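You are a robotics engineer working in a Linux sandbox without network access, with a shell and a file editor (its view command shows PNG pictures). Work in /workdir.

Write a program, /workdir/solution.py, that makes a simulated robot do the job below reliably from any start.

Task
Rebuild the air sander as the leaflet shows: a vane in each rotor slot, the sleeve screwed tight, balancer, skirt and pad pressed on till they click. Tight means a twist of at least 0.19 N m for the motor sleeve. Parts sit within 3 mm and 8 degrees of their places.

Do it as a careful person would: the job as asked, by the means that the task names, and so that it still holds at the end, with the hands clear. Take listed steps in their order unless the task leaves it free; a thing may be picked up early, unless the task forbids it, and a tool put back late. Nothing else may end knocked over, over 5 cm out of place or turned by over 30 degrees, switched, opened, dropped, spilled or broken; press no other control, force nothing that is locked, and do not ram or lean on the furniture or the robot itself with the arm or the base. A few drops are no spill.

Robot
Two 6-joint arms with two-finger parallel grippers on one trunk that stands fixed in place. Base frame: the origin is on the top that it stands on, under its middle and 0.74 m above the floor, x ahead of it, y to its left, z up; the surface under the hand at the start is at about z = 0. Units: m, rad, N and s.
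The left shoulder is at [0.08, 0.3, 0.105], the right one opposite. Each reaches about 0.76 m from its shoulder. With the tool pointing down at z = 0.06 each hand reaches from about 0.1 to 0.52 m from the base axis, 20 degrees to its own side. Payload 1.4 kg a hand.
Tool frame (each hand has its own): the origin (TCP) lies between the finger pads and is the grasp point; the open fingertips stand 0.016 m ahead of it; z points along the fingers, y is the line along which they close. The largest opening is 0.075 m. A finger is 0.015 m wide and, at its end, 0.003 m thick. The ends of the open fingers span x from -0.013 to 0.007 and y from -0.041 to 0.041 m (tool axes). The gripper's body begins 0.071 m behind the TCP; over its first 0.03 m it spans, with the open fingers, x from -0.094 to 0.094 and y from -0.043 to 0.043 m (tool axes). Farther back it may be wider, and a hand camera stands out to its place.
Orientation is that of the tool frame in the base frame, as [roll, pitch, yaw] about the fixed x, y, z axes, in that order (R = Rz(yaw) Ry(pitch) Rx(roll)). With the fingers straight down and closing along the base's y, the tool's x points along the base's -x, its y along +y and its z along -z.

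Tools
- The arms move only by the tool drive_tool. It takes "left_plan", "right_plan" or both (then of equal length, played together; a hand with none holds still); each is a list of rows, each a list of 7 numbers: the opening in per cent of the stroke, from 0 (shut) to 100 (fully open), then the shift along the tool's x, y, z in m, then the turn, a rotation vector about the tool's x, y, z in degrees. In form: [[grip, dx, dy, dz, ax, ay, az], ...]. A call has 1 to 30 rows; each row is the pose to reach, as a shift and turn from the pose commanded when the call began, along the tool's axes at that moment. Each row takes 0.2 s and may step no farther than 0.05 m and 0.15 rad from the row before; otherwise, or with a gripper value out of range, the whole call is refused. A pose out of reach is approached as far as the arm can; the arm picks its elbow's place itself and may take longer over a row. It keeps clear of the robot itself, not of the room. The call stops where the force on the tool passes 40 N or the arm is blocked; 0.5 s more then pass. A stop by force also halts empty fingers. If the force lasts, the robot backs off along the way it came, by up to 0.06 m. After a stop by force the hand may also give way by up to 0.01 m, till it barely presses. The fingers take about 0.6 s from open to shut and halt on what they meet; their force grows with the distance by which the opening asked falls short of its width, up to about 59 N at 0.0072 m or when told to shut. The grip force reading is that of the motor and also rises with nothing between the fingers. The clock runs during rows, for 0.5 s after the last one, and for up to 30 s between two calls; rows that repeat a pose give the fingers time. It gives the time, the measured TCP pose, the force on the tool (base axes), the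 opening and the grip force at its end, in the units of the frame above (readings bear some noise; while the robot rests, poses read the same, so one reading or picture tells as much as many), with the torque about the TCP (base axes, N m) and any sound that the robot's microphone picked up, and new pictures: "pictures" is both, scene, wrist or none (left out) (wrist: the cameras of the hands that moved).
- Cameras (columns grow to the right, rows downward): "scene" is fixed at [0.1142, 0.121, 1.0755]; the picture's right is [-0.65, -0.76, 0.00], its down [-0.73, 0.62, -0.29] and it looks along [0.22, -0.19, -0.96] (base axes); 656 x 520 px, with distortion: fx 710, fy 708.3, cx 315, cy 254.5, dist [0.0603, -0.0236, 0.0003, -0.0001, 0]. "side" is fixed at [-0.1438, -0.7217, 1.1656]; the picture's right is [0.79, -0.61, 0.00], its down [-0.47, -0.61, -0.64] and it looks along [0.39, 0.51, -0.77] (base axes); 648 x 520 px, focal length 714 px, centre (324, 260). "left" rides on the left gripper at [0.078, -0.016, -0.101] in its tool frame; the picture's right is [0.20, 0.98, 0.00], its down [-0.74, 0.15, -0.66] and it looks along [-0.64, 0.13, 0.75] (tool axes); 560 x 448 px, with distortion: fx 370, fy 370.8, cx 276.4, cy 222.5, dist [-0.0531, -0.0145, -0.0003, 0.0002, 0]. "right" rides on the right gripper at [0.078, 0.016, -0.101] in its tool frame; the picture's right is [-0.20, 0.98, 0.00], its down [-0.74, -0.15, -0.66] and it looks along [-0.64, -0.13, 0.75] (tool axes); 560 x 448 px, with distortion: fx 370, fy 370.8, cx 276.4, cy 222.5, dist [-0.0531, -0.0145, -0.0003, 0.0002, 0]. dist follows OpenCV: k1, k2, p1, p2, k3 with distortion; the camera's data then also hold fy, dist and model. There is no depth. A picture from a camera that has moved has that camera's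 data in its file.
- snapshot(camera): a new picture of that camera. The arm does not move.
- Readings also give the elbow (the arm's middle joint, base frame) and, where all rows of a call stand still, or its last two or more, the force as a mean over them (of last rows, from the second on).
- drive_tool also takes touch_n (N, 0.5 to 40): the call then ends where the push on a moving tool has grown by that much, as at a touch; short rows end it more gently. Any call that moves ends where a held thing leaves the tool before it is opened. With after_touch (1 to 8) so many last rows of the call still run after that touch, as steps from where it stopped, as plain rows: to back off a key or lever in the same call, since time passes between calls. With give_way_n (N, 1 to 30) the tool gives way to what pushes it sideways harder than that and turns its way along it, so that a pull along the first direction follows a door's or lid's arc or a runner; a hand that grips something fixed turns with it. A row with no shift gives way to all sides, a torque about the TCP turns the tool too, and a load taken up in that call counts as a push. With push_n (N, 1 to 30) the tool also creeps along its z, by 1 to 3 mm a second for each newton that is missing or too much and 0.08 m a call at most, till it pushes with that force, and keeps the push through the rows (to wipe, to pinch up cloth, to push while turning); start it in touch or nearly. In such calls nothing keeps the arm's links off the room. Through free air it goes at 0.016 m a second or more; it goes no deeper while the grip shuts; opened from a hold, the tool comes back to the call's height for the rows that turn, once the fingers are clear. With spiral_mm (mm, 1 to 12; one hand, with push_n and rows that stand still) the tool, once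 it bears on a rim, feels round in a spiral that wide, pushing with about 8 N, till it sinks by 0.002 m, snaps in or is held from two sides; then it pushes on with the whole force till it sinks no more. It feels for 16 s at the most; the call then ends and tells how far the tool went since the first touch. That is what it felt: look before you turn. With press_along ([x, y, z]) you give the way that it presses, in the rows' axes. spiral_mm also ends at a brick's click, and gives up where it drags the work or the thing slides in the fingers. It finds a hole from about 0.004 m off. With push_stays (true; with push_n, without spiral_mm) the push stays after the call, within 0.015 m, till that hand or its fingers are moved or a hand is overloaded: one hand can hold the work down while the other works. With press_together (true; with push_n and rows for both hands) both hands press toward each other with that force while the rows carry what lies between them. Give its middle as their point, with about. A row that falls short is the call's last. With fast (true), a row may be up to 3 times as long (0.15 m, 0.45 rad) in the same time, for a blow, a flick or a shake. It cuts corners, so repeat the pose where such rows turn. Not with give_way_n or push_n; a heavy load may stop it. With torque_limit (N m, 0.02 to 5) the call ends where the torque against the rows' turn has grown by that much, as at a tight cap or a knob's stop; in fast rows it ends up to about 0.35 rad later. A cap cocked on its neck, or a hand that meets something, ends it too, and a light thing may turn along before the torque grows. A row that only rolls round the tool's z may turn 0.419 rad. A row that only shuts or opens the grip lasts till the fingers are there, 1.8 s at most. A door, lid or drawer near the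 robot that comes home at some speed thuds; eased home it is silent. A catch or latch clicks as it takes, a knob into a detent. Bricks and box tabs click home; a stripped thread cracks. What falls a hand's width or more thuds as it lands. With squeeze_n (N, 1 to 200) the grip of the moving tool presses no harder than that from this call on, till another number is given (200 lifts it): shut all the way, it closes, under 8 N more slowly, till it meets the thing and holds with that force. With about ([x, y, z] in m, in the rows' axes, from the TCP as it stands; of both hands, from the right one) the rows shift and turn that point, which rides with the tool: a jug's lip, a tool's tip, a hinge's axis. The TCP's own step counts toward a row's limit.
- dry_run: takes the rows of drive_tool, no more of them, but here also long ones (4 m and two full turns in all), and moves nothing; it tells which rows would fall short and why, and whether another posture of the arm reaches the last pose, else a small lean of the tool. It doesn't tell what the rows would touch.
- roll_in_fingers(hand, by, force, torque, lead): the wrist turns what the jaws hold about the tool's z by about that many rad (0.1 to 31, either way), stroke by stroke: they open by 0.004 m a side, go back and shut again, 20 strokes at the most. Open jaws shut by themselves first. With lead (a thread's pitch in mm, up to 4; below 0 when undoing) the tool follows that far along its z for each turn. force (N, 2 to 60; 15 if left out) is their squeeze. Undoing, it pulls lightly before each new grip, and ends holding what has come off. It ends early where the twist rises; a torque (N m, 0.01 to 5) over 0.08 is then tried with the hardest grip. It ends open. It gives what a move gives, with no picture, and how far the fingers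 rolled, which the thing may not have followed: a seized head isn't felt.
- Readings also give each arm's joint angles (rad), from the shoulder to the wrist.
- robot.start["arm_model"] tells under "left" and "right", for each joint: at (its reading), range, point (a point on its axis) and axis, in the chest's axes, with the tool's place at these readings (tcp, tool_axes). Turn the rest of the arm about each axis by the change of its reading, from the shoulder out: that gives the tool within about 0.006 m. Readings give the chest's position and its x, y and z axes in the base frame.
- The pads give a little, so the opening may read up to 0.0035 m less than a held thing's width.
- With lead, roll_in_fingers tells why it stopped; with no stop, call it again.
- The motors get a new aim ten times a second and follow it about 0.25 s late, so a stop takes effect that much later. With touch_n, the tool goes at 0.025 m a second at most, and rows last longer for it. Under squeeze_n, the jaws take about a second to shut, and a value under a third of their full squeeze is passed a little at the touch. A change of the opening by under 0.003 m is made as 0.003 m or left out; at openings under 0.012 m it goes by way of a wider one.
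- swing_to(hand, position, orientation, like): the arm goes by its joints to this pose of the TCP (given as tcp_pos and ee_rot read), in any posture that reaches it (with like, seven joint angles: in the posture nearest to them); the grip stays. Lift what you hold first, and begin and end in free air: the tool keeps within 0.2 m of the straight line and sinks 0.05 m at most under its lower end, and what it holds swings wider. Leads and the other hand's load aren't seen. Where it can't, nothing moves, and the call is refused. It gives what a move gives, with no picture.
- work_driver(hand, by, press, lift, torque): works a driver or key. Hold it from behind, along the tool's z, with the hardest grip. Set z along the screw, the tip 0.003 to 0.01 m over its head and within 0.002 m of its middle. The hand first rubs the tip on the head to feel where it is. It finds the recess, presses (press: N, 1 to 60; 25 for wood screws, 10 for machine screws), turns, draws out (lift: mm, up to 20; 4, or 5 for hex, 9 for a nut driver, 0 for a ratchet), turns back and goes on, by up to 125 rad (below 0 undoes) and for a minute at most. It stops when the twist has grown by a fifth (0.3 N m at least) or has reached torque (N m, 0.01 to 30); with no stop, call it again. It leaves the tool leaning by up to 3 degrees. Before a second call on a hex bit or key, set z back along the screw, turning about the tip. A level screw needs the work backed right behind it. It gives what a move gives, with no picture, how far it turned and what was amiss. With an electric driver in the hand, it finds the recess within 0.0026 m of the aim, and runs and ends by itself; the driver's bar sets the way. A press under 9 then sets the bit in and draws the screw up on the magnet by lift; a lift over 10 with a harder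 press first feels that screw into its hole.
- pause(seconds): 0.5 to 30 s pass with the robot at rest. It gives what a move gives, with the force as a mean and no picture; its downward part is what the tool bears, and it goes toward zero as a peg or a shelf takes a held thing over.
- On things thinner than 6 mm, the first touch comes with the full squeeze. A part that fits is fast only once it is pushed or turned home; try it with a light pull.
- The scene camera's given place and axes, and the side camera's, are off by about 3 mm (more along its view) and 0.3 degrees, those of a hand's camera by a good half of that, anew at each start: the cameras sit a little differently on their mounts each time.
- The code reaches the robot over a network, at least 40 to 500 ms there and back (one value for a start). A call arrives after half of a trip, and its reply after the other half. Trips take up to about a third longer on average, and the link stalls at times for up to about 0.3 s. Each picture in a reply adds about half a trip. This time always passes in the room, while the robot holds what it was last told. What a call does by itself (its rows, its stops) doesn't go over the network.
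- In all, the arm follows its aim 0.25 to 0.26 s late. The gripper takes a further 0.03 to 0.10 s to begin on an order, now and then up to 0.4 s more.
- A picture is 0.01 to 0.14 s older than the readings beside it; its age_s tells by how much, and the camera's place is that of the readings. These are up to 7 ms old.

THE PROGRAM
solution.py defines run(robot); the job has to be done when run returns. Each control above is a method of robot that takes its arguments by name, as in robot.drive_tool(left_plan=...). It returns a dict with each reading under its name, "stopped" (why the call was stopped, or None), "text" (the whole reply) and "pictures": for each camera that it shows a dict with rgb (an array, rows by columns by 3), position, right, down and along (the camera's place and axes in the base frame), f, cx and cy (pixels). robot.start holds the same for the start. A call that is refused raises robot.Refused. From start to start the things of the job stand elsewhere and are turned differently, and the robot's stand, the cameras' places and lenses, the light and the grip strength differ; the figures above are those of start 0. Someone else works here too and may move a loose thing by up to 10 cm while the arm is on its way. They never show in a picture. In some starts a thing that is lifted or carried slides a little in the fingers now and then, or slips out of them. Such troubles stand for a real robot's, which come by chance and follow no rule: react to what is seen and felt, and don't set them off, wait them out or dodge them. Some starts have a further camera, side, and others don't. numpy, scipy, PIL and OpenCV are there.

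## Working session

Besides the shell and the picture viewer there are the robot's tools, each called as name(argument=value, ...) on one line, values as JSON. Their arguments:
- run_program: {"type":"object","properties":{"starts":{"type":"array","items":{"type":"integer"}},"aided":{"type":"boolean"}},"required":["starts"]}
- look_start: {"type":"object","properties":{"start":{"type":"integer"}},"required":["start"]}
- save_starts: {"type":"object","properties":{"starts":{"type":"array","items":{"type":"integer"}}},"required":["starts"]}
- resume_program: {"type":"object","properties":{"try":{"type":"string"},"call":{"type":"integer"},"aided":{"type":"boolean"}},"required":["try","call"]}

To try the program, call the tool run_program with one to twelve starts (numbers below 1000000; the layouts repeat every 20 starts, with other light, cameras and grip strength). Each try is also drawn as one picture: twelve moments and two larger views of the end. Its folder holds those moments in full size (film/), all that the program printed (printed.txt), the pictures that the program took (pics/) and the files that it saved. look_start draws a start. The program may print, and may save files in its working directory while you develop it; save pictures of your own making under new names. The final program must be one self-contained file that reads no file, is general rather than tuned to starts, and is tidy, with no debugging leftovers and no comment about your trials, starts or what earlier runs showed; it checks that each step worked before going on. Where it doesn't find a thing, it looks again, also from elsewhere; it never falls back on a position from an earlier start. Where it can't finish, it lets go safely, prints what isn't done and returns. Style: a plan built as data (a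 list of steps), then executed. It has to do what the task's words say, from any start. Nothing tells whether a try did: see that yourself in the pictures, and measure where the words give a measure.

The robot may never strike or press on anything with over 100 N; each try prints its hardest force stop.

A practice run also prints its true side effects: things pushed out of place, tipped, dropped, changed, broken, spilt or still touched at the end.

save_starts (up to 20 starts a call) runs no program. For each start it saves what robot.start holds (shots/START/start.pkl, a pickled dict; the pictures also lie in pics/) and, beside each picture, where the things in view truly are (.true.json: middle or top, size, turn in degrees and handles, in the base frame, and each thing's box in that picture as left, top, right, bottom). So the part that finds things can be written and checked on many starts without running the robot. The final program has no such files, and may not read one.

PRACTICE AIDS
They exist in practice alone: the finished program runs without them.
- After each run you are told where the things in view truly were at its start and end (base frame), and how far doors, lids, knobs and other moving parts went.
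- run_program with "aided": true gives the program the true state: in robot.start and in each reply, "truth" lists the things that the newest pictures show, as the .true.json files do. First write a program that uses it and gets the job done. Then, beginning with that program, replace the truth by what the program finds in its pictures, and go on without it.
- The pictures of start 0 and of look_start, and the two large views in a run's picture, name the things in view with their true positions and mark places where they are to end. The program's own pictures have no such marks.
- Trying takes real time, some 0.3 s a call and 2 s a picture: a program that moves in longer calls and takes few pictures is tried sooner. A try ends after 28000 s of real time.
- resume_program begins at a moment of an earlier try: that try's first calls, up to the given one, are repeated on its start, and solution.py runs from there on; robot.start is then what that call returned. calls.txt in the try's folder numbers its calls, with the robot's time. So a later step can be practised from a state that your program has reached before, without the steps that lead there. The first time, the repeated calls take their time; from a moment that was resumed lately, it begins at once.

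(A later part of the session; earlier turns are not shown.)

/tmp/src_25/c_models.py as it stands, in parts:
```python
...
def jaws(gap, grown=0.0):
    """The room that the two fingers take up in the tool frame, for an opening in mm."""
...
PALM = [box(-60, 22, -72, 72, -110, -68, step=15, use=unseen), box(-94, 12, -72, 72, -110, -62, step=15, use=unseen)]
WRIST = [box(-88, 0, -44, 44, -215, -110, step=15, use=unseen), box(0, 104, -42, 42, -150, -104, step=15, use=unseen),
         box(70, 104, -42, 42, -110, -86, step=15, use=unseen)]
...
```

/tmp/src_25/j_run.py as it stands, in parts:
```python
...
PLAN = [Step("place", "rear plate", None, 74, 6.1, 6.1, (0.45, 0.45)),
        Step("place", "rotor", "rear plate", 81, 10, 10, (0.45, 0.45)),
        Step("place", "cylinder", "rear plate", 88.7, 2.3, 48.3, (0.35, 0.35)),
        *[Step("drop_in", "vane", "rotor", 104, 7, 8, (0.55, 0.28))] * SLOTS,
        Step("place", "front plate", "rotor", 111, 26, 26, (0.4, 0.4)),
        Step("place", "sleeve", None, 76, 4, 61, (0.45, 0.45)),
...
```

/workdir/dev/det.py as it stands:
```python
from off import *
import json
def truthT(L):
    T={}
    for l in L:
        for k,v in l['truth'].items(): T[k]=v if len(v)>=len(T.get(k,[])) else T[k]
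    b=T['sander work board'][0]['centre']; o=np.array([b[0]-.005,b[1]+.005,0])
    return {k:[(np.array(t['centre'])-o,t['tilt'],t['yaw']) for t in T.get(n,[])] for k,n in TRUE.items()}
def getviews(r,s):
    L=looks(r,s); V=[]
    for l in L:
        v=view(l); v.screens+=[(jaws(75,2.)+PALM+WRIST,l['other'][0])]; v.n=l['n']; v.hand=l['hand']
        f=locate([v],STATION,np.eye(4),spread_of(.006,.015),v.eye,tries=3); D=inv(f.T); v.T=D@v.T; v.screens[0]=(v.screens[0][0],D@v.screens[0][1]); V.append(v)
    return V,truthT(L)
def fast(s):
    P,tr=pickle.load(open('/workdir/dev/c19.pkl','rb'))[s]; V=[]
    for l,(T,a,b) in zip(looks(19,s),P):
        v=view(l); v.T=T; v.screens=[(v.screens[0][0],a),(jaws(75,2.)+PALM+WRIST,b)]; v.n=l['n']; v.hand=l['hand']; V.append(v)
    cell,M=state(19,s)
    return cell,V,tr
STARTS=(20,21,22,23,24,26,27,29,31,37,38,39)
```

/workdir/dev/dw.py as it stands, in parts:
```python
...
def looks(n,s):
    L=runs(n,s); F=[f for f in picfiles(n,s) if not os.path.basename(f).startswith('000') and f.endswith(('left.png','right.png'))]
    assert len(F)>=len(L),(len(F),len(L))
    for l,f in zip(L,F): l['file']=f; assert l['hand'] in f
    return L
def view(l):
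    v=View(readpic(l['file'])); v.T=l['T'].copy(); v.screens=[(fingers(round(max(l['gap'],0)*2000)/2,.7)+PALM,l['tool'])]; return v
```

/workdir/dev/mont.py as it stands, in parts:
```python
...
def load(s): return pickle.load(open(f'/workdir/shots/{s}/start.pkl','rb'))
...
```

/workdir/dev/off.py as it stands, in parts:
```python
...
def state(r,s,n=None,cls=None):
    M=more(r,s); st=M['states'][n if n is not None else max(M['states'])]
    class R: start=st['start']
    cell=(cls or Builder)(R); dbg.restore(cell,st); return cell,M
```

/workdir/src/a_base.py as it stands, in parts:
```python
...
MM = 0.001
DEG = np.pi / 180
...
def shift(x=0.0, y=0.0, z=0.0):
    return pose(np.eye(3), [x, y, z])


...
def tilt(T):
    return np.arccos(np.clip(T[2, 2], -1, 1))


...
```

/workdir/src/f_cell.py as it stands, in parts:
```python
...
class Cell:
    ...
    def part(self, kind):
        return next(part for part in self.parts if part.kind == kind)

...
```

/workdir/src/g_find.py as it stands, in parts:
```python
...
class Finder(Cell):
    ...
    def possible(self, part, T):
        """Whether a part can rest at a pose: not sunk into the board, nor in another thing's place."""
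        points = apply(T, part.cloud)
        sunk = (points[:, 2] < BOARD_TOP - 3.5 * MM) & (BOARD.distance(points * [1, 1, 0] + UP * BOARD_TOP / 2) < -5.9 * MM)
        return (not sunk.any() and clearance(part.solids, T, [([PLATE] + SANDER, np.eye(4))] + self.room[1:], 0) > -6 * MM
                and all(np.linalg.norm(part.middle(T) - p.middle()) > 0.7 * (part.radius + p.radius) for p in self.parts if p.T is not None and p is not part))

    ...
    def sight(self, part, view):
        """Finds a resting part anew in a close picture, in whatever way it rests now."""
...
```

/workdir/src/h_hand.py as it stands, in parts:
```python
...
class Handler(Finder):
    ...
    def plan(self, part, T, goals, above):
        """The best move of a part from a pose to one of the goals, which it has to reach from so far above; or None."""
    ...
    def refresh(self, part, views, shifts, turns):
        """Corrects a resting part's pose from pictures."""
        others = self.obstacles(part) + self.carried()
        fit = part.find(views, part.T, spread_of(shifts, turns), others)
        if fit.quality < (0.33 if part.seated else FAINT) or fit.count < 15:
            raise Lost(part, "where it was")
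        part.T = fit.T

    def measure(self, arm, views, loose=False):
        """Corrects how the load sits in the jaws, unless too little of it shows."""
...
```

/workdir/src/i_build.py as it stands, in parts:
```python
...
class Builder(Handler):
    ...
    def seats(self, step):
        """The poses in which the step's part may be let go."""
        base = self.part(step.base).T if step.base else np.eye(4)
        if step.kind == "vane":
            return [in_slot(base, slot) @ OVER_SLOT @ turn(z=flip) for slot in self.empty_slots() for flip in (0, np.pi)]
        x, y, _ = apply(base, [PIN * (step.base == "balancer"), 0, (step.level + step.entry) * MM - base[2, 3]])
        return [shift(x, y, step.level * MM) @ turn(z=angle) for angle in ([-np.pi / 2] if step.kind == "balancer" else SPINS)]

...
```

```bash
cd /workdir/src; cat h_hand.py
```

```text
# ---------------------------------------------------------------- picking and placing

# A part's width in the jaws, the height of the fingertips over its foot and how far ahead of its axis they take it (mm),
# the usual lean of the tool (degrees) and the part's weight (N).
Grip = namedtuple("Grip", "width floor ahead lean weight")
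GRIPS = {"rear plate": Grip(39.6, 7.6, 0, 22, 1.6), "rotor": Grip(10, 32, 0, 22, 0.9), "cylinder": Grip(39.8, 5, 0, 22, 0.55),
         "vane": Grip(3, 9, -4.6, 33, 0), "front plate": Grip(39.8, 1.8, 0, 22, 0.35), "sleeve": Grip(55, 26, 0, 30, 0.8),
         "balancer": Grip(10, 13, 0, 14, 0.3), "skirt": Grip(57, 2.5, 0, 14, 0.1), "pad": Grip(50.3, 9, 0, 14, 0.2)}
ROTOR_BODY = Grip(28, 11.8, 0, 90, 0.9)
FALLEN_VANE = [Grip(width, floor, ahead * side, lean * side, 0) for side in (1, -1) for width, floor, ahead, lean in (
    (3, 9, -4.6, 35), (3, 9, -6.5, 49), (3, 9, -6.5, 54), (3, 9, -6.5, 60), (3, 2, -3, 90),
    (10, 9, -3, 25), (10, 4.5, -10.4, 47), (10, 4.5, -10.4, 51), (10, 4.5, -10.3, 55), (10, 0, -9, 70), (10, 2, -6.6, 90))]
PAD_DEPTH, BACK_OFF = 6.3 * MM, 0.04
SPINS = np.arange(24) * np.pi / 12

Move = namedtuple("Move", "arm grip grasp goal spare cost")


def grasp(grip, azimuth, lean):
    """The tool's pose in a part's frame."""
    R = tool_axes(azimuth, lean)
    drop = PAD_DEPTH * np.cos(lean) + JAW_FRONT * abs(np.sin(lean))
    centre = toward(azimuth) * grip.ahead * MM + UP * (grip.floor * MM + drop) + [PIN * (grip is GRIPS["balancer"]), 0, 0]
    return pose(R, centre - R[:, 2] * (TIP - PAD_DEPTH))


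def opening(grip, spare):
    return min(grip.width * MM + spare, STROKE)


def strain(arm, poses):
    """How awkward each of a stack of tool poses is for the arm; infinite if it is out of reach."""
    flat = poses.reshape(-1, 4, 4)
    _, first, back = np.unique(flat.reshape(-1, 16).round(4) + 0.0, axis=0, return_index=True, return_inverse=True)
    q, margin = arm.posture(flat[first])
    cost = 0.3 * q[:, 5] ** 2 + (q[:, 4] - np.pi / 2) ** 2 + 5 * np.maximum(0.25 - margin, 0)
    reach = np.linalg.norm(flat[first, :2, 3] - arm.foot[:2], axis=1)
    cost += 3 * reach + 25 * np.maximum(reach - 0.5, 0)
    return np.where((margin > 0.05) & (flat[first, 2, 2] < -0.45), cost, np.inf)[back].reshape(poses.shape[:-2])


class Handler(Finder):
    """Picks parts up and puts them down."""

    def fits(self, part, T, G, gap, apart, near=0.3 * MM):
        """Whether the open hand has room round a part, and on its way there."""
        solids = jaws(round(gap / MM)) + PALM + WRIST
        fixed = [(STATION, np.eye(4))] + self.room + [(p.solids, p.T) for p in self.parts if p.seated and p is not part]
        loose = self.things(part, *[p for p in self.parts if p.seated])
        poses = [T @ G @ shift(z=-back) for back in (0, BACK_OFF / 2, BACK_OFF)]
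        return all(clearance(solids, P, fixed, near) >= near and clearance(solids, P, loose, apart) >= apart for P in poses)

    def plan(self, part, T, goals, above):
        """The best move of a part from a pose to one of the goals, which it has to reach from so far above; or None."""
        grip = GRIPS[part.kind]
        if part.kind == "vane" and tilt(T) > TILTED:
            choices = [(grip, side + np.pi / 2 * (grip.width > 3), grip.lean) for grip in FALLEN_VANE for side in (0, np.pi)]
        elif part.kind == "vane":
            choices = list(itertools.product([grip], (0, np.pi), (grip.lean, grip.lean + 4)))
        elif tilt(T) > LYING:
            azimuths = np.arctan2(T[2, 1], T[2, 0]) + np.array([0, np.pi])
            choices = list(itertools.product([grip], azimuths, (48, 54, 60, 70, 80, 90)))
            choices += itertools.product([ROTOR_BODY] if part.kind == "rotor" else [], azimuths, (-100, -90, -80, 80, 90, 100))
        else:
            choices = list(itertools.product([grip], SPINS, grip.lean + np.array([0, 8, 16, -8, -16] + [24, 32] * int(tilt(T) > TILTED))))
        grasps = np.array([grasp(grip, azimuth, lean * DEG) for grip, azimuth, lean in choices])
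        moves = []
        for arm in self.arms:
            cost = np.maximum(strain(arm, T @ grasps), strain(arm, T @ grasps @ shift(z=-BACK_OFF)))
            cost += [abs(abs(lean) - abs(grip.lean)) * 0.03 for grip, _, lean in choices]
            cost += sum(np.abs(T @ grasps - tool).max((1, 2)) < 0.2 for tool in part.shunned) * 0.8
            some = np.flatnonzero(np.isfinite(cost))
            if len(some):
                there = np.array(goals)[None] @ grasps[some, None]
                cost = cost[some, None] + strain(arm, there) + strain(arm, shift(z=above) @ there)
                moves += [(cost[i, k], arm, some[i], k) for i, k in np.argwhere(np.isfinite(cost))]
        moves.sort(key=lambda move: move[0])
        for spare, apart in ((0.018, 4 * MM), (0.008, 1 * MM)):
            can_pick = functools.cache(lambda i: self.fits(part, T, grasps[i], opening(choices[i][0], spare), apart))
            for cost, arm, i, k in moves:
                grip = choices[i][0]
                if can_pick(i) and self.fits(part, goals[k], grasps[i], opening(grip, 0.009), 2 * MM):
                    return Move(arm, grip, grasps[i], goals[k], spare, cost + (spare < 0.01))
        return None

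    def refresh(self, part, views, shifts, turns):
        """Corrects a resting part's pose from pictures."""
        others = self.obstacles(part) + self.carried()
        fit = part.find(views, part.T, spread_of(shifts, turns), others)
        if fit.quality < (0.33 if part.seated else FAINT) or fit.count < 15:
            raise Lost(part, "where it was")
        part.T = fit.T

    def measure(self, arm, views, loose=False):
        """Corrects how the load sits in the jaws, unless too little of it shows."""
        part, tool = arm.load, arm.pose()

        def within(shifts, turns):
            prior = spread_of(np.array(shifts) * MM, turns, tool[:3, :3])
            return part.find(views, tool @ arm.hold, prior, self.obstacles() + self.carried(part))

        fit = None if loose else within([0.7, 0.5, 0.7], [0.008, 0.015, 0.008])
        if loose or fit.quality < 0.48:
            slid = within([2.5, 0.7, 2.5], [0.012, 0.07, 0.012])
            fit = slid if loose or (slid.quality > fit.quality + 0.08 and slid.count > 0.8 * fit.count) else fit
        if fit.count >= 12:
            if fit.quality < FAINT:
                raise Lost(part, "to be seen in the jaws")
            arm.hold = inv(tool) @ fit.T

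    def approach(self, part, move):
        """Brings the open jaws in front of a part. Tells whether the part still is as the move was planned for."""
        arm, expected, part.tried = move.arm, part.T, part.T @ move.grasp
        arm.set_opening(opening(move.grip, move.spare), 200)
        self.travel(arm, arm.posture(part.T @ move.grasp @ shift(z=-BACK_OFF))[0])
        self.sight(part, self.look(arm))
        change = twist_to(part.T, expected, part.middle(expected))
        return np.linalg.norm(change[:3]) < 7 * MM and np.linalg.norm(change[3:]) < 0.17

    def take(self, part, move):
        """Shuts the jaws on a resting part."""
        arm, G, slim = move.arm, move.grasp, part.kind == "vane"
        arm.slide(shift(z=2 * MM) @ part.T @ G)
        spread = spread_of(np.array([1.0, 1.0, 0.9]) * MM, 0.03)
        for attempt in range(4):
            self.refresh(part, [self.look(arm)], (1.1 if slim else 1.5) * MM, 0.012)
            if not arm.settle(part.T @ G, apply(part.T @ G, [0, 0, TIP]), spread * (1 + attempt)):
                break
        if slim and move.grip.width > 3:
            arm.dip(part.middle(), 4 * MM)
        arm.hold = inv(arm.pose()) @ part.T
        arm.hold[1, 3] = inv(G)[1, 3]
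        arm.grip = move.grip
        arm.set_opening(0.0, 6)
        arm.set_opening(0.0, 200)
        dbg.say("shut", part.kind, arm.gap * 1e3, dbg.last[arm.hand + "_grip_force"])  #D
        if not self.grips(arm):
            arm.set_opening(opening(move.grip, move.spare))
            raise Lost(part, "between the jaws")
        arm.load = part

    def grips(self, arm):
        return -5 * MM < arm.gap - arm.grip.width * MM < 2 * MM

    def way_out(self, arm):
        """How far the load has to rise to come off the sander."""
        T = arm.pose() @ arm.hold if arm.load else shift(z=1)
        return 0.147 - T[2, 3] if np.hypot(*T[:2, 3]) < 0.03 else 0.0

    def lift(self, arm):
        """Lifts the load a little, or all the way where it sits on the sander, and sees how it is held."""
        arm.weight = arm.grip.weight
        arm.slide(shift(z=max(0.02, self.way_out(arm))) @ arm.pose())
        self.measure(arm, [self.look(arm)], loose=True)
        dbg.say("hold", arm.hold[:3, 3] * 1e3, "gap", arm.gap * 1e3)  #D

    def height(self, arm, goal):
        """How far the load is over the goal."""
        return (arm.pose() @ arm.hold)[2, 3] - goal[2, 3]

    def sink(self, arm, goal):
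        """Lowers the load toward the goal with a few newtons at most."""
        for depth in (min(self.height(arm, goal) + 2 * MM, 0.012), 0.01):
            arm.dip((arm.pose() @ arm.hold)[:3, 3], depth)
            if not 1.3 * MM < self.height(arm, goal) < 0.012:
                return

    def release(self, arm, spare=0.009):
        part = arm.load
        part.T = arm.pose() @ arm.hold
        arm.weight = 0.0
        arm.set_opening(opening(arm.grip, spare))
        arm.load = None
        arm.slide(shift(z=0.008) @ arm.pose() @ shift(z=-0.025))

    def best_goal(self, arm, goals, above):
        """The goal that is easiest to reach with the load as it is held, or None."""
        tools = np.array(goals) @ inv(arm.hold)
        cost = strain(arm, tools) + strain(arm, shift(z=above) @ tools)
        for k in np.argsort(cost):
            if np.isfinite(cost[k]) and self.fits(arm.load, goals[k], inv(arm.hold), opening(arm.grip, 0.004), MM, -MM):
                return goals[k]
        return None

    def free_rests(self, part, T):
        """For each free place on the board, the nearest to T first, the poses in which the part may be laid there."""
        axis = unit(T[:3, 2] * [1, 1, 0]) if tilt(T) > LYING else UP
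        R = rot(np.cross(T[:3, 2], axis) / np.sinc(np.arccos(min(T[:3, 2] @ axis, 1)) / np.pi)) @ T[:3, :3]
        centred = pose(R) @ shift(z=-part.height / 2)
        level = BOARD_TOP - apply(centred, part.cloud)[:, 2].min()
        ball = [box(-1, 1, -1, 1, -1, 1, use=unseen)]
        bodies, wanted = [(STATION[1:], np.eye(4))] + self.room[1:] + self.things(part), np.hypot(part.radius, part.height / 2) + 0.018
        places = [np.array([x, y, 0.025]) for x in np.arange(-0.11, 0.13, 0.03) for y in np.arange(-0.32, 0.32, 0.03)]
        for place in sorted(places, key=lambda place: np.linalg.norm(place - T[:3, 3])):
            if clearance(ball, shift(*place), bodies, wanted) >= wanted:
                yield [shift(*place[:2], level) @ turn(z=angle) @ centred for angle in SPINS[::2]]

    def lay_down(self, arm, goal):
        """Lays the load on the board."""
        self.travel(arm, arm.posture(shift(z=0.015) @ goal @ inv(arm.hold))[0])
        self.measure(arm, [self.look(arm)])
        arm.slide(shift(z=0.004) @ goal @ inv(arm.hold), 0.006)
        self.sink(arm, shift(z=-MM) @ goal)
        self.release(arm, 0.018)

    def put_aside(self, arm):
        for goals in self.free_rests(arm.load, arm.pose() @ arm.hold):
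            goal = self.best_goal(arm, goals, 0.02)
            if goal is not None:
                return self.lay_down(arm, goal)
        raise Failed(f"there is no place to put the {arm.load.kind}")

    def stopover(self, part, goals, above):
        """A move to a place on the board from which the part can go on to one of the goals."""
        moves = []
        for options in itertools.islice(self.free_rests(part, part.T), 0, 60, 3):
            onward = [(self.plan(part, T, goals, above), T) for T in options[::1 if part.period > 0.1 else 12]]
            for second, T in sorted((entry for entry in onward if entry[0]), key=lambda entry: entry[0].cost)[:3]:
                first = self.plan(part, part.T, [T] if part.period > 0.1 else options, 0.02)
                moves += [first._replace(cost=first.cost + 2 * second.cost)] if first else []
            if len(moves) > 8:
                break
        if not moves:
            raise Lost(part, "within reach")
        return min(moves, key=lambda move: move.cost)

    def fetch(self, part, goals, above):
        """Picks a part up in such a way that it can go to one of the goals."""
        for _ in range(6):
            direct = self.plan(part, part.T, goals, above)
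            move = direct or self.stopover(part, goals, above)
            dbg.say("plan", part.kind, move.arm.hand, "direct" if direct else "stopover", "lean %.0f" % (np.arccos(-move.grasp[2, 2]) / DEG), move.cost, move.spare, move.arm.posture(part.T @ move.grasp)[0], move.arm.posture(move.goal @ move.grasp)[0])  #D
            if self.approach(part, move):
                self.take(part, move)
                self.lift(move.arm)
                if direct:
                    return
                self.lay_down(move.arm, move.goal)
        raise Failed(f"the {part.kind} could not be picked up")
```

```bash
cd /workdir/src; cat i_build.py j_run.py
```

```text
# ---------------------------------------------------------------- building

# action: what is done. base: the part that guides this one. The rest in mm: the level at which the part is let go, how far
# over it the part enters its fit and clears all below it, and how closely it is lined up along its own x and y.
Step = namedtuple("Step", "action kind base level entry clear play")

SLEEVE_TIGHT, THREAD_PITCH, HOVER = 70.5 * MM, 1.5 * MM, 3.5 * MM
OVER_SLOT = shift(x=0.4 * MM, z=13 * MM)
PECKS = np.array([(0, 0), (0.5, 0), (0, 0.4), (0, -0.4), (-0.6, 0), (0.5, 0.7), (0.5, -0.7)]) * MM


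def in_slot(rotor, slot):
    """The pose of a vane that sits in a slot."""
    return pose(rot([0, 0, yaw(rotor) + slot * SLOT_PITCH]), apply(rotor, [0, 0, 0.03])) @ shift(x=0.0112, z=-0.02)


class Builder(Handler):
    """Carries out the steps of the plan."""

    def __init__(self, robot):
        super().__init__(robot)
        self.slots = {}

    def holder(self, part):
        return next((arm for arm in self.arms if arm.load is part), None)

    def both(self, arm):
        return [self.look(arm), self.look(self.other(arm))]

    def seats(self, step):
        """The poses in which the step's part may be let go."""
        base = self.part(step.base).T if step.base else np.eye(4)
        if step.kind == "vane":
            return [in_slot(base, slot) @ OVER_SLOT @ turn(z=flip) for slot in self.empty_slots() for flip in (0, np.pi)]
        x, y, _ = apply(base, [PIN * (step.base == "balancer"), 0, (step.level + step.entry) * MM - base[2, 3]])
        return [shift(x, y, step.level * MM) @ turn(z=angle) for angle in ([-np.pi / 2] if step.kind == "balancer" else SPINS)]

    def watch_base(self, step, goal, views):
        """The goal, corrected by where the pictures show the guiding part."""
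        if step.base:
            try:
                self.refresh(self.part(step.base), views, 0.3 * MM, [0.005, 0.005, 0.04 if step.kind == "vane" else 0.02])
            except Lost:
                return goal
            self.turn_vanes_along()
        return min(self.seats(step), key=lambda seat: np.abs(seat - goal).sum())

    def align(self, arm, step, goal, offset, play):
        """Looks and nudges until the foot of the load is at an offset from the goal. Returns the goal as last seen."""
        spin = {"vane": 0.03, "balancer": 0.035}.get(step.kind, 0.3)
        spread = spread_of([*play, max(1.4 * MM, 2 * play[0])], [0.03, 0.03, spin], goal[:3, :3])
        for looks_left in range(7, -1, -1):
            views = self.both(arm)
            self.measure(arm, views)
            goal = self.watch_base(step, goal, views)
            aim = goal @ offset
            off = twist_to(aim, arm.pose() @ arm.hold, aim[:3, 3])
            dbg.say("align", np.r_[off[:3] @ goal[:3, :3], off[3:]] * 1e3)  #D
            if off @ np.linalg.solve(spread, off) < 2.0 or not looks_left or not arm.settle(aim @ inv(arm.hold), aim[:3, 3], spread * 0.6, 1):
                return goal

    def lower(self, arm, step, goal):
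        """Lowers the load into its fit. Tells whether it went in."""
        self.sink(arm, goal)
        dbg.say("sunk", self.height(arm, goal) * 1e3, (arm.aim - arm.q) * 1e3)  #D
        if step.entry > 12 and self.height(arm, goal) < (step.entry - 1) * MM:
            arm.follow(arm.line(shift(z=-self.height(arm, goal) - 3 * MM) @ arm.pose(), 0.004), free=False)
            self.sink(arm, goal)
            dbg.say("sunk more", self.height(arm, goal) * 1e3, (arm.aim - arm.q) * 1e3)  #D
        self.measure(arm, self.both(arm))
        dbg.say("seen", twist_to(arm.pose() @ arm.hold, goal, goal[:3, 3]) * 1e3)  #D
        if step.action == "press":
            return self.push_home(arm, step, goal)
        return self.height(arm, goal) < min(0.55 * step.entry, 4) * MM

    def push_home(self, arm, step, goal):
        """Presses on the load harder and harder until it clicks."""
        home = arm.posture(shift(z=-self.height(arm, goal)) @ arm.pose(), arm.q)[0]
        for force in range(4, 29, 4):
            if arm.load.clicked or (force > 12 and self.height(arm, goal) > (step.entry - 3) * MM):
                break
            lead = arm.push(goal[:3, 3], -UP * force)
            arm.send([home + lead + arm.lead(lead)] * 2, 0.6)
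            dbg.say("press", force, self.height(arm, goal) * 1e3, dbg.last[arm.hand + "_ft_force"])  #D
        arm.send([home + arm.lag.mean(0)] * 2, 0.6)
        return arm.load.clicked

    def insert(self, arm, step, goals):
        """Takes the load to its seat and lets it go there."""
        above, play = (step.clear + 10) * MM, np.array(step.play) * MM
        goal = self.best_goal(arm, goals, above)
        if goal is None:
            self.put_aside(arm)
            raise Failed(f"the {step.kind} had to be taken anew")
        outward = np.copysign(1, goal[:2, 0] @ goal[:2, 3])
        waiting = shift(outward * 8 * MM * (step.kind == "vane"), 0, above)
        postures = [arm.posture(goal @ offset @ inv(arm.hold))[0] for offset in (waiting, np.eye(4))]
        self.travel(arm, postures[0])
        self.aim_camera(self.other(arm), goal[:3, 3] + UP * above / 2, 0.2, 0.5, postures)
        dbg.mark(self, step.kind + " above")  #D
        goal = self.align(arm, step, goal, waiting, np.full(2, (1.2 if step.clear > step.entry + 5 else 4) * MM))
        for peck in PECKS:
            hover = shift(*peck * outward, step.entry * MM + HOVER)
            arm.slide(goal @ hover @ inv(arm.hold), 0.006)
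            goal = self.align(arm, step, goal, hover, play)
            if self.lower(arm, step, goal):
                self.release(arm)
                return goal
            dbg.say("BLOCKED", step.kind)  #D
        raise Failed(f"the {step.kind} would not go in")

    def sits(self, part, step):
        """Whether a part, as last seen, is where the step puts it."""
        off = np.abs(part.T[:3, 3] - self.seats(step)[0][:3, 3])
        dbg.say("sits?", part.kind, off * 1e3, tilt(part.T) / DEG, part.clicked)  #D
        if step.action == "press":
            return part.clicked and off.max() < 3 * MM
        return off[:2].max() < 2 * MM and off[2] < (2.5 if part.kind == "sleeve" else 1.3) * MM and tilt(part.T) < 3 * DEG

    def place(self, step):
        part = self.part(step.kind)
        if not self.holder(part):
            if part.T is None:
                self.find_again(part)
            part.seated = self.sits(part, step)
            if part.seated:
                return
            part.clicked = False
            self.fetch(part, self.seats(step), (step.clear + 10) * MM)
        arm = self.holder(part)
        goal = self.insert(arm, step, self.seats(step))
        part.T = pose(rot([0, 0, yaw(part.T)]), goal[:3, 3])
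        self.refresh(part, self.both(arm), np.array([1, 1, 2]) * MM, [0.025, 0.025, 0.05])
        part.seated = self.sits(part, step)
        if not part.seated:
            raise Failed(f"the {part.kind} does not sit right")

    press = place

    # The vanes.

    def turn_vanes_along(self):
        for slot, vane in self.slots.items():
            vane.T = in_slot(self.part("rotor").T, slot)

    def spin_rotor(self, angle):
        rotor = self.part("rotor")
        rest = rotor.T
        move = self.plan(rotor, rest, [rest @ turn(z=angle)], 0)
        if not move or not self.approach(rotor, move):
            raise Failed("the rotor cannot be turned")
        arm = move.arm
        self.take(rotor, move)
        turns = np.linspace(0, angle, int(abs(angle) / 0.1) + 2)[1:]
        arm.follow(arm.posture(np.array([moved(arm.pose(), np.r_[0, 0, 0, 0, 0, a], rest[:3, 3]) for a in turns]), arm.q)[0], free=False)
        self.release(arm)
        rotor.T = pose(rot([0, 0, yaw(rotor.T)]), rest[:3, 3])
        self.turn_vanes_along()
        self.refresh(rotor, [self.look(arm)], 0.4 * MM, [0.01, 0.01, 0.1])
        self.turn_vanes_along()

    def in_rotor(self, vane, slots, views):
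        """Tells whether the pictures show the vane in one of these slots, and notes it as seated if it is all the way down."""
        others, fits = self.obstacles(vane), []
        for slot, z in itertools.product(slots, (0, 0.006, 0.012)):
            seat = in_slot(self.part("rotor").T, slot)
            prior = spread_of(np.array([1, 0.3, 2.5]) * MM, [0.02, 0.05, 0.02], seat[:3, :3])
            fits.append((vane.find(views, shift(z=z) @ seat, prior, others, 2), slot, seat))
        fit, slot, seat = max(fits, key=lambda entry: entry[0].score)
        dbg.say("vane sits?", slot, [(round(f.score, 2), round((f.T[2, 3] - seat[2, 3]) * 1e3, 1)) for f, *_ in fits])  #D
        if fit.quality < 0.25:
            return False
        vane.T = fit.T
        if fit.T[2, 3] - seat[2, 3] < 2.5 * MM:
            vane.seated, self.slots[slot] = True, vane
        return True

    def empty_slots(self):
        return [slot for slot in range(SLOTS) if slot not in self.slots]

    def find_vane(self, vane):
        """Looks for a lost vane: in the rotor if it was last seen there, else on the table."""
        if vane.last is not None and np.hypot(*vane.last[:2, 3]) < 0.04:
            views = [view for arm in self.arms for view in self.look_at(arm, UP * 0.11, 0.2, 0.85)]
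            self.refresh(self.part("rotor"), views, 0.4 * MM, [0.01, 0.01, 0.1])
            self.turn_vanes_along()
            if not self.in_rotor(vane, self.empty_slots(), views):
                self.track_vane(vane, views)
        self.find_again(vane)

    def turn_end_up(self, vane, goals, above):
        """Names that end of a fallen vane its top with which it can go to one of the goals. Tells whether there is one."""
        for T in [vane.T] + [vane.upturned(vane.T)] * int(tilt(vane.T) > LYING):
            if self.plan(vane, T, goals, above):
                vane.T = T
                return True
        return False

    def stand_up(self, vane):
        """Stands a fallen vane on the block."""
        stands = [shift(*BLOCK.middle[:2] + [x, y], BLOCK.cloud[:, 2].max()) @ turn(z=angle)
                  for x, y in itertools.product((-0.014, 0.014), repeat=2) for angle in SPINS]
        stands = [T for T in stands if self.plan(vane, T, [T], 0.02)]
        if not self.holder(vane):
            self.turn_end_up(vane, stands, 0.02)
            self.fetch(vane, stands, 0.02)
        arm = self.holder(vane)
        goal = self.best_goal(arm, stands, 0.02)
        if goal is None:
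            raise Failed("a vane cannot be stood up")
        self.lay_down(arm, goal)

    def fetch_vane(self, vane, step):
        """Picks a vane up by its faces, first turning an empty slot toward the arm if none is at hand."""
        above = (step.clear + 10) * MM
        if self.holder(vane) or (tilt(vane.T) > TILTED and not self.turn_end_up(vane, self.seats(step), above)):
            self.stand_up(vane)
        arm = min(self.arms, key=lambda arm: np.linalg.norm(arm.foot - vane.middle()))
        for _ in range(3):
            turns = [wrap(np.pi + arm.heading(np.zeros(3)) - np.arctan2(seat[1, 3], seat[0, 3])) for seat in self.seats(step)]
            goals = [seat for seat, angle in zip(self.seats(step), turns) if abs(angle) < 1.25]
            angle = min(turns, key=abs)
            if abs(angle) < 0.3 or (goals and self.plan(vane, vane.T, goals, above)):
                break
            self.spin_rotor(np.clip(angle + np.sign(angle) * 0.6 * (len(self.slots) < SLOTS - 1), -2, 2))
        self.fetch(vane, goals or self.seats(step), above)

    def drop_in(self, step):
        """Puts one more vane into the rotor."""
        loose = [part for part in self.parts if part.kind == "vane" and not part.seated]
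        vane = min(loose, key=lambda part: -2 if self.holder(part) else -1 if part.T is None else np.linalg.norm(part.T[:2, 3]))
        if vane.T is None:
            self.find_vane(vane)
        if vane.seated:
            return
        if not self.holder(vane) or self.holder(vane).grip.width > 3:
            self.fetch_vane(vane, step)
        arm = self.holder(vane)
        goal = self.insert(arm, step, self.seats(step))
        views = self.both(arm)
        self.watch_base(step, goal, views)
        slot = min(self.empty_slots(), key=lambda slot: np.linalg.norm((in_slot(self.part("rotor").T, slot) - goal)[:2, 3]))
        if not self.in_rotor(vane, [slot], views):
            raise Lost(vane, "in its slot")
        if not vane.seated:
            raise Failed("a vane stands proud of its slot")

    # The sleeve.

    def screw(self, step):
        """Turns the sleeve down stroke by stroke, with a grip so light that it slips once the sleeve is well tight."""
        sleeve = self.part(step.kind)

        def ring(arm, first, last):
            angles = np.linspace(first, last, int(abs(last - first) / 0.12) + 2) + arm.heading(np.zeros(3))
            return np.array([shift(z=sleeve.T[2, 3] - 4 * MM) @ grasp(GRIPS[sleeve.kind], angle, 12 * DEG) for angle in angles])

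        choices = [(strain(arm, ring(arm, -sweep, sweep)).max() - 9 * sweep, arm, sweep) for arm in self.arms for sweep in (1.6, 1.3, 1.0, 0.7)]
        cost, arm, sweep = min(choices, key=lambda choice: choice[0])
        if not np.isfinite(cost):
            raise Failed("the sleeve cannot be reached")
        self.park(self.other(arm))
        arm.set_opening(STROKE, 200)
        self.travel(arm, arm.posture(ring(arm, 0, 0)[0] @ shift(z=-BACK_OFF))[0])
        self.look(arm)
        arm.slide(ring(arm, 0, 0)[0])
        angle, squeeze = 0.0, 8
        for _ in range(int(45 / sweep / 2) + 4):
            arm.follow(arm.posture(ring(arm, angle, sweep))[0])
            idle = abs(arm.aim - arm.q)[5]
            self.refresh(sleeve, [self.look(arm)], np.array([0.3, 0.3, 1]) * MM, [0.01, 0.01, 0.05])
            low = sleeve.T[2, 3] < SLEEVE_TIGHT + 1.5 * MM
            arm.set_opening(0.0, squeeze)
            arm.send([arm.aim], 0.6)
            start, twist = arm.pose(), 0.0
            for turns in np.split(np.linspace(0, -2 * sweep, 29)[1:], 2):
                arm.follow(arm.posture(np.array([moved(start, np.r_[0, 0, a * THREAD_PITCH / (2 * np.pi), 0, 0, a], np.zeros(3)) for a in turns]))[0], free=False)
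                angle, twist = sweep + turns[-1], (abs(arm.aim - arm.q)[5] - idle) * STIFFNESS[5]
                dbg.say("stroke", squeeze, sleeve.T[2, 3] * 1e3, tilt(sleeve.T) / DEG, "idle", idle * 1e3, "twist", twist, dbg.last[arm.hand + "_torque"], arm.gap * 1e3, dbg.last[arm.hand + "_grip_force"])  #D
                if twist > 0.32:
                    break
            arm.set_opening(STROKE, 200)
            if twist > 0.32 and low:
                arm.follow(arm.posture(ring(arm, angle, 0))[0])
                arm.slide(arm.pose() @ shift(z=-BACK_OFF))
                self.refresh(sleeve, [self.look(arm)], np.array([0.3, 0.3, 1]) * MM, [0.01, 0.01, 0.05])
                return
            if low and twist > 0.1:
                squeeze = min(squeeze + 8, 32)
        raise Failed("the sleeve did not come tight")

    # When something has gone wrong.

    def recover(self, failure, afresh):
        """Brings both hands into free air and forgets what can no longer be trusted. Afresh, they put down what they hold."""
        for arm in self.arms:
            part = arm.load
            if part and part.seated:
                self.release(arm)
            elif part and not (self.grips(arm) and self.still_held(arm)):
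                part.T, arm.load, arm.weight = arm.pose() @ arm.hold, None, 0.0
                part.lose()
            elif part and part.clicked:
                self.release(arm)
            if not arm.load:
                arm.set_opening(max(arm.opening, min(arm.gap + 0.01, STROKE)), 200)
            if self.room_for(arm, arm.q, self.obstacles(), 0.015) < 0.015:
                self.back_away(arm)
        if isinstance(failure, Lost) and not failure.part.seated and not self.holder(failure.part):
            failure.part.lose()
        for part in self.parts if afresh else ():
            part.shunned += [] if part.tried is None else [part.tried]
            part.tried = None
            if self.holder(part):
                self.put_aside(self.holder(part))

    def back_away(self, arm):
        """Lifts the hand straight up, or as nearly so as the arm can."""
        try:
            path = arm.line(shift(z=max(0.04, self.way_out(arm))) @ arm.pose())
        except Failed:
            path = [self.raised(arm, arm.q, arm.pose()[2, 3] + 0.01 * k) for k in range(1, 5)]
        arm.follow(path, free=False)

    def still_held(self, arm):
        """Whether a vane, too thin to tell by the jaws' gap, is still to be seen between them."""
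        try:
            if arm.load.kind == "vane":
                self.measure(arm, [self.look(arm)], loose=True)
        except Lost:
            return False
        return True

    def attempt(self, work, *arguments, tries=6):
        """Does a piece of work, with fresh tries after failures. Returns the last failure, or None."""
        failure = None
        for count in range(tries):
            try:
                if failure:
                    self.recover(failure, afresh=count % 2 == 0)
                work(*arguments)
                return None
            except Exception as new_failure:
                failure = new_failure
                dbg.say("FAILED" if isinstance(failure, Failed) else "CRASH " + __import__("traceback").format_exc(), failure); dbg.mark(self, "failed")  #D
        return failure

    def set_up(self):
        for arm in self.arms:
            self.find_mount(arm, self.robot.start["pictures"][arm.hand])
        self.find_station()
        self.find_parts()

    def clear_hands(self):
        for arm in self.arms:
            if arm.load:
                self.put_aside(arm)
        for arm in self.arms:
            self.park(arm)


# ---------------------------------------------------------------- the job

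PLAN = [Step("place", "rear plate", None, 74, 6.1, 6.1, (0.45, 0.45)),
        Step("place", "rotor", "rear plate", 81, 10, 10, (0.45, 0.45)),
        Step("place", "cylinder", "rear plate", 88.7, 2.3, 48.3, (0.35, 0.35)),
        *[Step("drop_in", "vane", "rotor", 104, 7, 8, (0.55, 0.28))] * SLOTS,
        Step("place", "front plate", "rotor", 111, 26, 26, (0.4, 0.4)),
        Step("place", "sleeve", None, 76, 4, 61, (0.45, 0.45)),
        Step("screw", "sleeve", None, 76, 4, 61, None),
        Step("press", "balancer", "rotor", 127, 10, 10, (0.4, 0.4)),
        Step("press", "skirt", "sleeve", 119.3, 6.5, 30, (0.4, 0.4)),
        Step("press", "pad", "balancer", 139, 8, 8, (0.4, 0.4))]


def run(robot):
    builder, left = Builder(robot), list(PLAN)
    failure = builder.attempt(builder.set_up, tries=3)
    while left and not failure:
        failure = builder.attempt(getattr(builder, left[0].action), left[0])
        if not failure:
            left.pop(0)
    if failure:
        print(f"Stopped because {failure}. Not done:", ", ".join(f"{step.action} {step.kind}" for step in left))
    if builder.attempt(builder.clear_hands, tries=3):
        print("The hands could not be cleared.")
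```

```bash
cd /workdir/dev; cat off.py; echo ------; cat d12.py; echo -----; cat an.py; echo ----; cat lg; cat ed.py; ls ../runs | tail -15; df -h /workdir | tail -1
```

```text
from dw import *
import re
for f in sorted(glob.glob('/workdir/src/[e-z]_*.py')): exec(compile(open(f).read(),f,'exec'))
exec(open('/workdir/dev/dbg.py').read())
dbg.say=lambda *a: print(*[np.round(x,2) if isinstance(x,(np.ndarray,float)) else x for x in a]); dbg.show=lambda *a,**k: None
def more(r,s): return pickle.load(open(glob.glob(f'/workdir/runs/{r:03d}_start{s}*')[0]+'/more.pkl','rb'))
def state(r,s,n=None,cls=None):
    M=more(r,s); st=M['states'][n if n is not None else max(M['states'])]
    class R: start=st['start']
    cell=(cls or Builder)(R); dbg.restore(cell,st); return cell,M
------
from det import *
for a in sys.argv[2:]:
    r=int(sys.argv[1]); s=int(a); M=more(r,s); st=min(M['states']); cell,M=state(r,s,st); L=[l for l in looks(r,s) if l['n']<=st]; V=[]
    tr=truthT(L)
    for l in L:
        v=view(l); v.screens+=[(jaws(75,2.)+PALM+WRIST,l['other'][0])]; V.append(v)
    for p in cell.parts:
        if p.kind!='vane': p.T=None
    say=dbg.say; S=[]; dbg.say=lambda *a: S.append(a)
    t0=time.time(); cell.identify(V); cell.identify(V); dbg.say=say
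    sc={a[1]:a[2] for a in S if a[0]=='found'}
    print(s,'%.0fs'%(time.time()-t0),[(p.kind[:5],round(float(sc[p.kind]),2),round(float(np.linalg.norm(p.middle()-tr[p.kind][0][0])*1e3),1),round(float(tilt(p.T)/DEG-tr[p.kind][0][1]))) if p.T is not None and tr[p.kind] else (p.kind,None) for p in cell.parts if p.kind!='vane'],flush=True)
-----
"""an.py run: summary of each start of a run"""
import sys,glob,re,pickle,numpy as np
r=int(sys.argv[1])
for d in sorted(glob.glob(f'/workdir/runs/{r:03d}_start*'),key=lambda d:int(d.split('start')[1])):
    try: L=open(d+'/log.txt',errors='ignore').read().split('\n')
    except OSError: continue
    out=[]; held=None; prev=''; nb={}
    for l in L:
        m=re.match(r'\[(\d+) (\d+)s\]\s+(.*)',l)
        if not m: continue
        n,t,x=m.groups()
        if x.startswith('shut'): held=re.match(r'shut (.*?) [\d.]+ ',x).group(1)
        if x.startswith(('plan','=== mark')) and ('STEP' in x or x.startswith('plan')): held=None
        if x.startswith('sunk'): held=None
        if x.startswith('fit'):
            kind=re.match(r'fit (.*?) q=',x).group(1); D=np.array(x.split(' d [')[1].strip(']').split(),float)
            if kind==held and (np.linalg.norm(D[:3])>2.5 or np.linalg.norm(D[3:])>70): out.append(f'{n}:slide {kind} {np.linalg.norm(D[:3]):.1f}mm {np.linalg.norm(D[3:]):.0f}mr')
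        if x.startswith('sight') and np.linalg.norm(D[:3])>12: out.append(f'{n}:moved {kind} {np.linalg.norm(D[:3]):.0f}')
        if x.startswith('BLOCKED'): nb[x[8:]]=nb.get(x[8:],0)+1
        if x.startswith(('FAILED','CRASH')): out.append(f'{n}:{x[:70]}')
        if x.startswith('!') and 'heard: snap' not in x and not x.endswith("]']") : out.append(f'{n}:{x[2:90]}')
        if 'stopover' in x: out.append(f'{n}:stopover {x.split()[1]}')
    print(d.split('start')[1],f'[{n} calls {t}s]','; '.join(out),nb or '')
----
#!/bin/bash
# lg run start first last [pattern to drop]
d=$(ls -d /workdir/runs/$(printf %03d $1)_start$2 /workdir/runs/$(printf %03d $1)_start$2_* 2>/dev/null | head -1)
awk -F'[][ ]' -v a=${3:-0} -v b=${4:-99999} '$2>=a && $2<=b' $d/log.txt | grep -v "None \['stops so far\|${5-look \|step \|fit }" | sed 's/  */ /g' | cut -c1-170
def sub(f,a,b,n=1):
    f='/workdir/src/'+[x for x in __import__('os').listdir('/workdir/src') if x.startswith(f+'_')][0]
    s=open(f).read(); assert s.count(a)>=1,(f,a); assert n==0 or s.count(a)==n,(f,a,s.count(a)); open(f,'w').write(s.replace(a,b))
027_start50
027_start59
028_start67
028_start73
029_start60
029_start61
029_start62
029_start66
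029_start68
029_start69
029_start72
029_start74
029_start75
029_start77
029_start93
/dev/vda        252G  5.4G   76G   7% /
```

```bash
cd /workdir/dev; cat det.py; cat dw.py; ./lg 29 66 0 99999 | grep -n "FAILED\|found\|plan front\|STEP" | head -40; ./lg 29 77 0 99999 | tail -30
```

```text
from off import *
import json
def truthT(L):
    T={}
    for l in L:
        for k,v in l['truth'].items(): T[k]=v if len(v)>=len(T.get(k,[])) else T[k]
    b=T['sander work board'][0]['centre']; o=np.array([b[0]-.005,b[1]+.005,0])
    return {k:[(np.array(t['centre'])-o,t['tilt'],t['yaw']) for t in T.get(n,[])] for k,n in TRUE.items()}
def getviews(r,s):
    L=looks(r,s); V=[]
    for l in L:
        v=view(l); v.screens+=[(jaws(75,2.)+PALM+WRIST,l['other'][0])]; v.n=l['n']; v.hand=l['hand']
        f=locate([v],STATION,np.eye(4),spread_of(.006,.015),v.eye,tries=3); D=inv(f.T); v.T=D@v.T; v.screens[0]=(v.screens[0][0],D@v.screens[0][1]); V.append(v)
    return V,truthT(L)
def fast(s):
    P,tr=pickle.load(open('/workdir/dev/c19.pkl','rb'))[s]; V=[]
    for l,(T,a,b) in zip(looks(19,s),P):
        v=view(l); v.T=T; v.screens=[(v.screens[0][0],a),(jaws(75,2.)+PALM+WRIST,b)]; v.n=l['n']; v.hand=l['hand']; V.append(v)
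    cell,M=state(19,s)
    return cell,V,tr
STARTS=(20,21,22,23,24,26,27,29,31,37,38,39)
import sys,time,pickle
for f in ('a_base','b_vis','c_models','d_chain'): exec(open(f'/workdir/src/{f}.py').read())
from mont import *
np.set_printoptions(precision=3,suppress=True,linewidth=190)
def rpy(a): return Rotation.from_euler('xyz',a).as_matrix()
def meas(r,h): return pose(rpy(r[h+'_ee_rot']),r[h+'_tcp_pos'])
def draw(view,things,f=2,crop=None,flipit=True,others=()):
    x0,y0,x1,y1=crop if crop is not None else (0,0,view.rgb.shape[1],view.rgb.shape[0])
    im=cv2.resize(view.rgb[y0:y1,x0:x1],None,fx=f,fy=f,interpolation=cv2.INTER_CUBIC)
    for i,(s,T) in enumerate(things):
        p,uv,n=view.outline(s,T,[t for j,t in enumerate(things) if j!=i]+list(others))
        for u in uv:
            c=((u-[x0,y0]+.5)*f-.5)*16
            cv2.circle(im,(int(c[0]),int(c[1])),int(16*min(1.3,.6*f)),[(0,255,0),(255,0,255),(0,255,255),(255,255,0)][i%4],-1,cv2.LINE_AA,4)
    return im[::-1,::-1].copy() if flipit else im
def around(view,P,half):
    u=view.project(np.array(P)); h,w=view.rgb.shape[:2]
    x=int(np.clip(u[0]-half,0,w-2*half)); y=int(np.clip(u[1]-half,0,h-2*half)); return (x,y,x+2*half,y+2*half)
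def fitmount(d,h):
    v=View(d['pictures'][h]); v.T=MOUNT[h].copy(); v.screens=[(PALM,np.eye(4))]
    F=locate([v],fingers(round(d[h+'_finger_gap']*1000,1)),np.eye(4),spread_of(.0017,.003),v.eye.copy())
    return inv(F.T)@MOUNT[h]
def origin(rec):
    for n,k,r in rec:
        for t in (r or {}).get('truth',[]):
            if t['name']=='sander work board': return shift(t['centre'][0]-.005,t['centre'][1]+.005,0)
import json
def picfiles(n,s):
    return sorted(glob.glob(f'/workdir/runs/{n:03d}_start{s}/pics/*.png'),key=lambda f:int(os.path.basename(f).split('_')[0]))
def readpic(f):
    d=json.load(open(f[:-4]+'.json')); d['rgb']=cv2.imread(f)[...,::-1].copy(); return d
def looks(n,s):
    L=runs(n,s); F=[f for f in picfiles(n,s) if not os.path.basename(f).startswith('000') and f.endswith(('left.png','right.png'))]
    assert len(F)>=len(L),(len(F),len(L))
    for l,f in zip(L,F): l['file']=f; assert l['hand'] in f
    return L
def view(l):
    v=View(readpic(l['file'])); v.T=l['T'].copy(); v.screens=[(fingers(round(max(l['gap'],0)*2000)/2,.7)+PALM,l['tool'])]; return v
3:[33 55s] found cylinder 0.67 [ 52.15 343.41 11.69] tilt 0.06
4:[33 55s] found balancer 0.63 [ 29.86 -258.25 11.95] tilt 0.29
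5:[33 55s] found skirt 0.61 [ 58.1 -405.98 0.26] tilt 1.18
6:[33 55s] found rotor 0.6 [107.75 98.05 11.49] tilt 0.28
7:[33 55s] found sleeve 0.59 [ 117.28 -132.46 12.12] tilt 0.08
8:[33 55s] found rear plate 0.57 [-117.28 12.96 12.09] tilt 0.94
9:[33 55s] found front plate 0.57 [-113.98 -232.42 6.57] tilt 0.03
10:[33 55s] found pad 0.54 [ -26.01 -376.23 6.66] tilt 23.33
11:[33 55s] === mark 33 STEP 0 rear plate real 423
27:[72 130s] === mark 72 STEP 1 rotor real 546
46:[120 184s] === mark 120 STEP 2 cylinder real 668
50:[123 191s] FAILED the cylinder is not where it was
68:[167 244s] === mark 167 STEP 3 vane real 787
81:[206 296s] === mark 206 STEP 4 vane real 892
96:[257 369s] === mark 257 STEP 5 vane real 1033
111:[300 440s] === mark 300 STEP 6 vane real 1159
131:[365 529s] === mark 365 STEP 7 vane real 1350
148:[413 598s] === mark 413 STEP 8 front plate real 1495
150:[413 598s] FAILED the front plate cannot be reached
153:[415 610s] FAILED the front plate cannot be reached
156:[417 619s] FAILED the front plate cannot be reached
[93 145s] align [-1.39 1.45 0.16 5.42 9.02 -6.59]
[96 147s] align [ 0.58 -0.89 0.61 -1.02 0.7 -5.92]
[99 149s] align [-0.31 0.38 0.35 2.19 3.8 -9.86]
[101 154s] sunk 0.2 [-0.8 34.41 -2.04 -5.2 -1.73 -3.21]
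[103 154s] seen [-0.08 0.18 0.52 24.08 30.83 8.9 ]
[107 158s] sits? rotor [0.13 0.3 0.23] 0.29 False
[107 158s] === mark 107 STEP 2 cylinder real 630
[107 158s] sits? cylinder [ 55.68 356.83 78.48] 35.81 False
[107 158s] plan cylinder left direct lean 22 3.63 0.02 [-0.59 0.66 1.4 1.11 1.15 0.24] [0.61 0.21 1.65 0.94 1.61 0.11]
[110 164s] sight cylinder 0.44 8 9
[116 171s] FAILED the cylinder is not where it was
[116 171s] === mark 116 failed real 647
[121 179s] sight cylinder 0.39 7 8
[121 179s] sits? cylinder [ 55.19 356.98 78.32] 34.16 False
[121 179s] plan cylinder left direct lean 22 3.61 0.02 [-0.58 0.65 1.41 1.1 1.18 0.24] [0.61 0.21 1.65 0.94 1.61 0.1 ]
[124 184s] sight cylinder 0.44 7 8
[126 186s] FAILED the cylinder is not where it was
[126 186s] === mark 126 failed real 668
[131 194s] sight cylinder 0.38 7 8
[131 194s] sits? cylinder [ 54.96 356.92 78.1 ] 34.4 False
[131 194s] plan cylinder left direct lean 22 3.67 0.02 [-0.59 0.66 1.41 1.1 1.09 -0.02] [0.61 0.21 1.65 0.94 1.61 0.1 ]
[134 198s] sight cylinder 0.48 10 11
[144 210s] shut cylinder 38.8 53.0
[146 211s] FAILED the cylinder is not to be seen in the jaws
[146 211s] === mark 146 failed real 707
[146 211s] === mark 146 END real 707
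[148 215s] FAILED the cylinder is not to be seen in the jaws
[148 215s] === mark 148 failed real 713
[152 220s] FAILED the cylinder is not to be seen in the jaws
[152 220s] === mark 152 failed real 722
```

```bash
cd /workdir/dev; export OMP_NUM_THREADS=1 OPENBLAS_NUM_THREADS=1; cat > d13.py <<'E'
from det import *
cell,M=state(29,77,107); L={l['n']:l for l in looks(29,77)}
print([n for n in L if 107<n<150])
def V(n):
    l=L[n]; v=view(l); v.screens+=[(jaws(75,2.)+PALM+WRIST,l['other'][0])]; return v
p=cell.part('cylinder')
cell.sight(p,V(110))
for n in [n for n in L if 110<n<=116]:
    try: cell.refresh(p,[V(n)],1.5*MM,.012)
    except Lost as e: print(n,e)
cell,M=state(29,77,146); arm=cell.arms[0]; print(arm.load and arm.load.kind)
for loose in (True,False):
    try: cell.measure(arm,[V(146)],loose)
    except Lost as e: print(e)
# rotor lying
cell,M=state(29,69); st=sorted(M['states']); cell,M=state(29,69,st[1]); L={l['n']:l for l in looks(29,69)}
n=min(k for k in L if k>st[1]); p=cell.part('rotor'); print(tilt(p.T)/DEG); cell.sight(p,V(n)); print(p.T)
cell,M=state(29,66,413); p=cell.part('front plate'); step=PLAN[8]
for dz in (0,.001,.002,.005):
    T=shift(z=dz)@p.T; print(dz,cell.possible(p,T),cell.plan(p,T,cell.seats(step),.036) is not None)
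E
python3 d13.py
```

```text
[110, 112, 116, 121, 124, 126, 131, 134, 136, 142, 146, 148]
    fit cylinder q=0.45 n=188 at [ 55.78 357.3   10.74] up [-0.11 30.28] yaw 0.2 d [-0.66 -0.08  0.93 68.17  3.78 66.86]
sight cylinder 0.44 8 9
    fit cylinder q=0.34 n=174 at [ 55.55 357.66  10.74] up [ 0.09 30.13] yaw -3.2 d [-0.19  0.33  0.01  3.14  2.93 -1.82]
    fit cylinder q=0.32 n=176 at [ 55.51 357.74  10.61] up [ 0.15 30.23] yaw -3.2 d [-0.03  0.09 -0.14 -1.97  0.85 -0.52]
cylinder
    fit cylinder q=0.30 n=142 at [ 55.3  357.22  27.58] up [ 0.43 31.34] yaw -2.9 d [ -0.32   0.59  -0.35 -10.45  -9.03   6.04]
    fit cylinder q=0.30 n=142 at [ 55.36 357.2   27.55] up [ 0.27 31.48] yaw -2.8 d [ 0.03  0.01 -0.05 -3.   -2.29  1.53]
    fit cylinder q=0.30 n=142 at [ 55.46 357.19  27.49] up [ 0.13 31.57] yaw -2.8 d [ 0.1   0.02 -0.12 -4.83 -4.44  2.95]
90.94398149485714
    fit rotor q=0.38 n=227 at [26.32 98.97 39.48] up [ -0.03 -57.3 ] yaw -4.5 d [   39.96  -110.44    15.67    -5.21   -20.72 -1529.22]
sight rotor 0.37 25 97
[[ 1.    0.08 -0.    0.03]
 [-0.   -0.   -1.    0.1 ]
 [-0.08  1.   -0.    0.04]
 [ 0.    0.    0.    1.  ]]
0 False False
0.001 False False
0.002 True False
0.005 True True
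```

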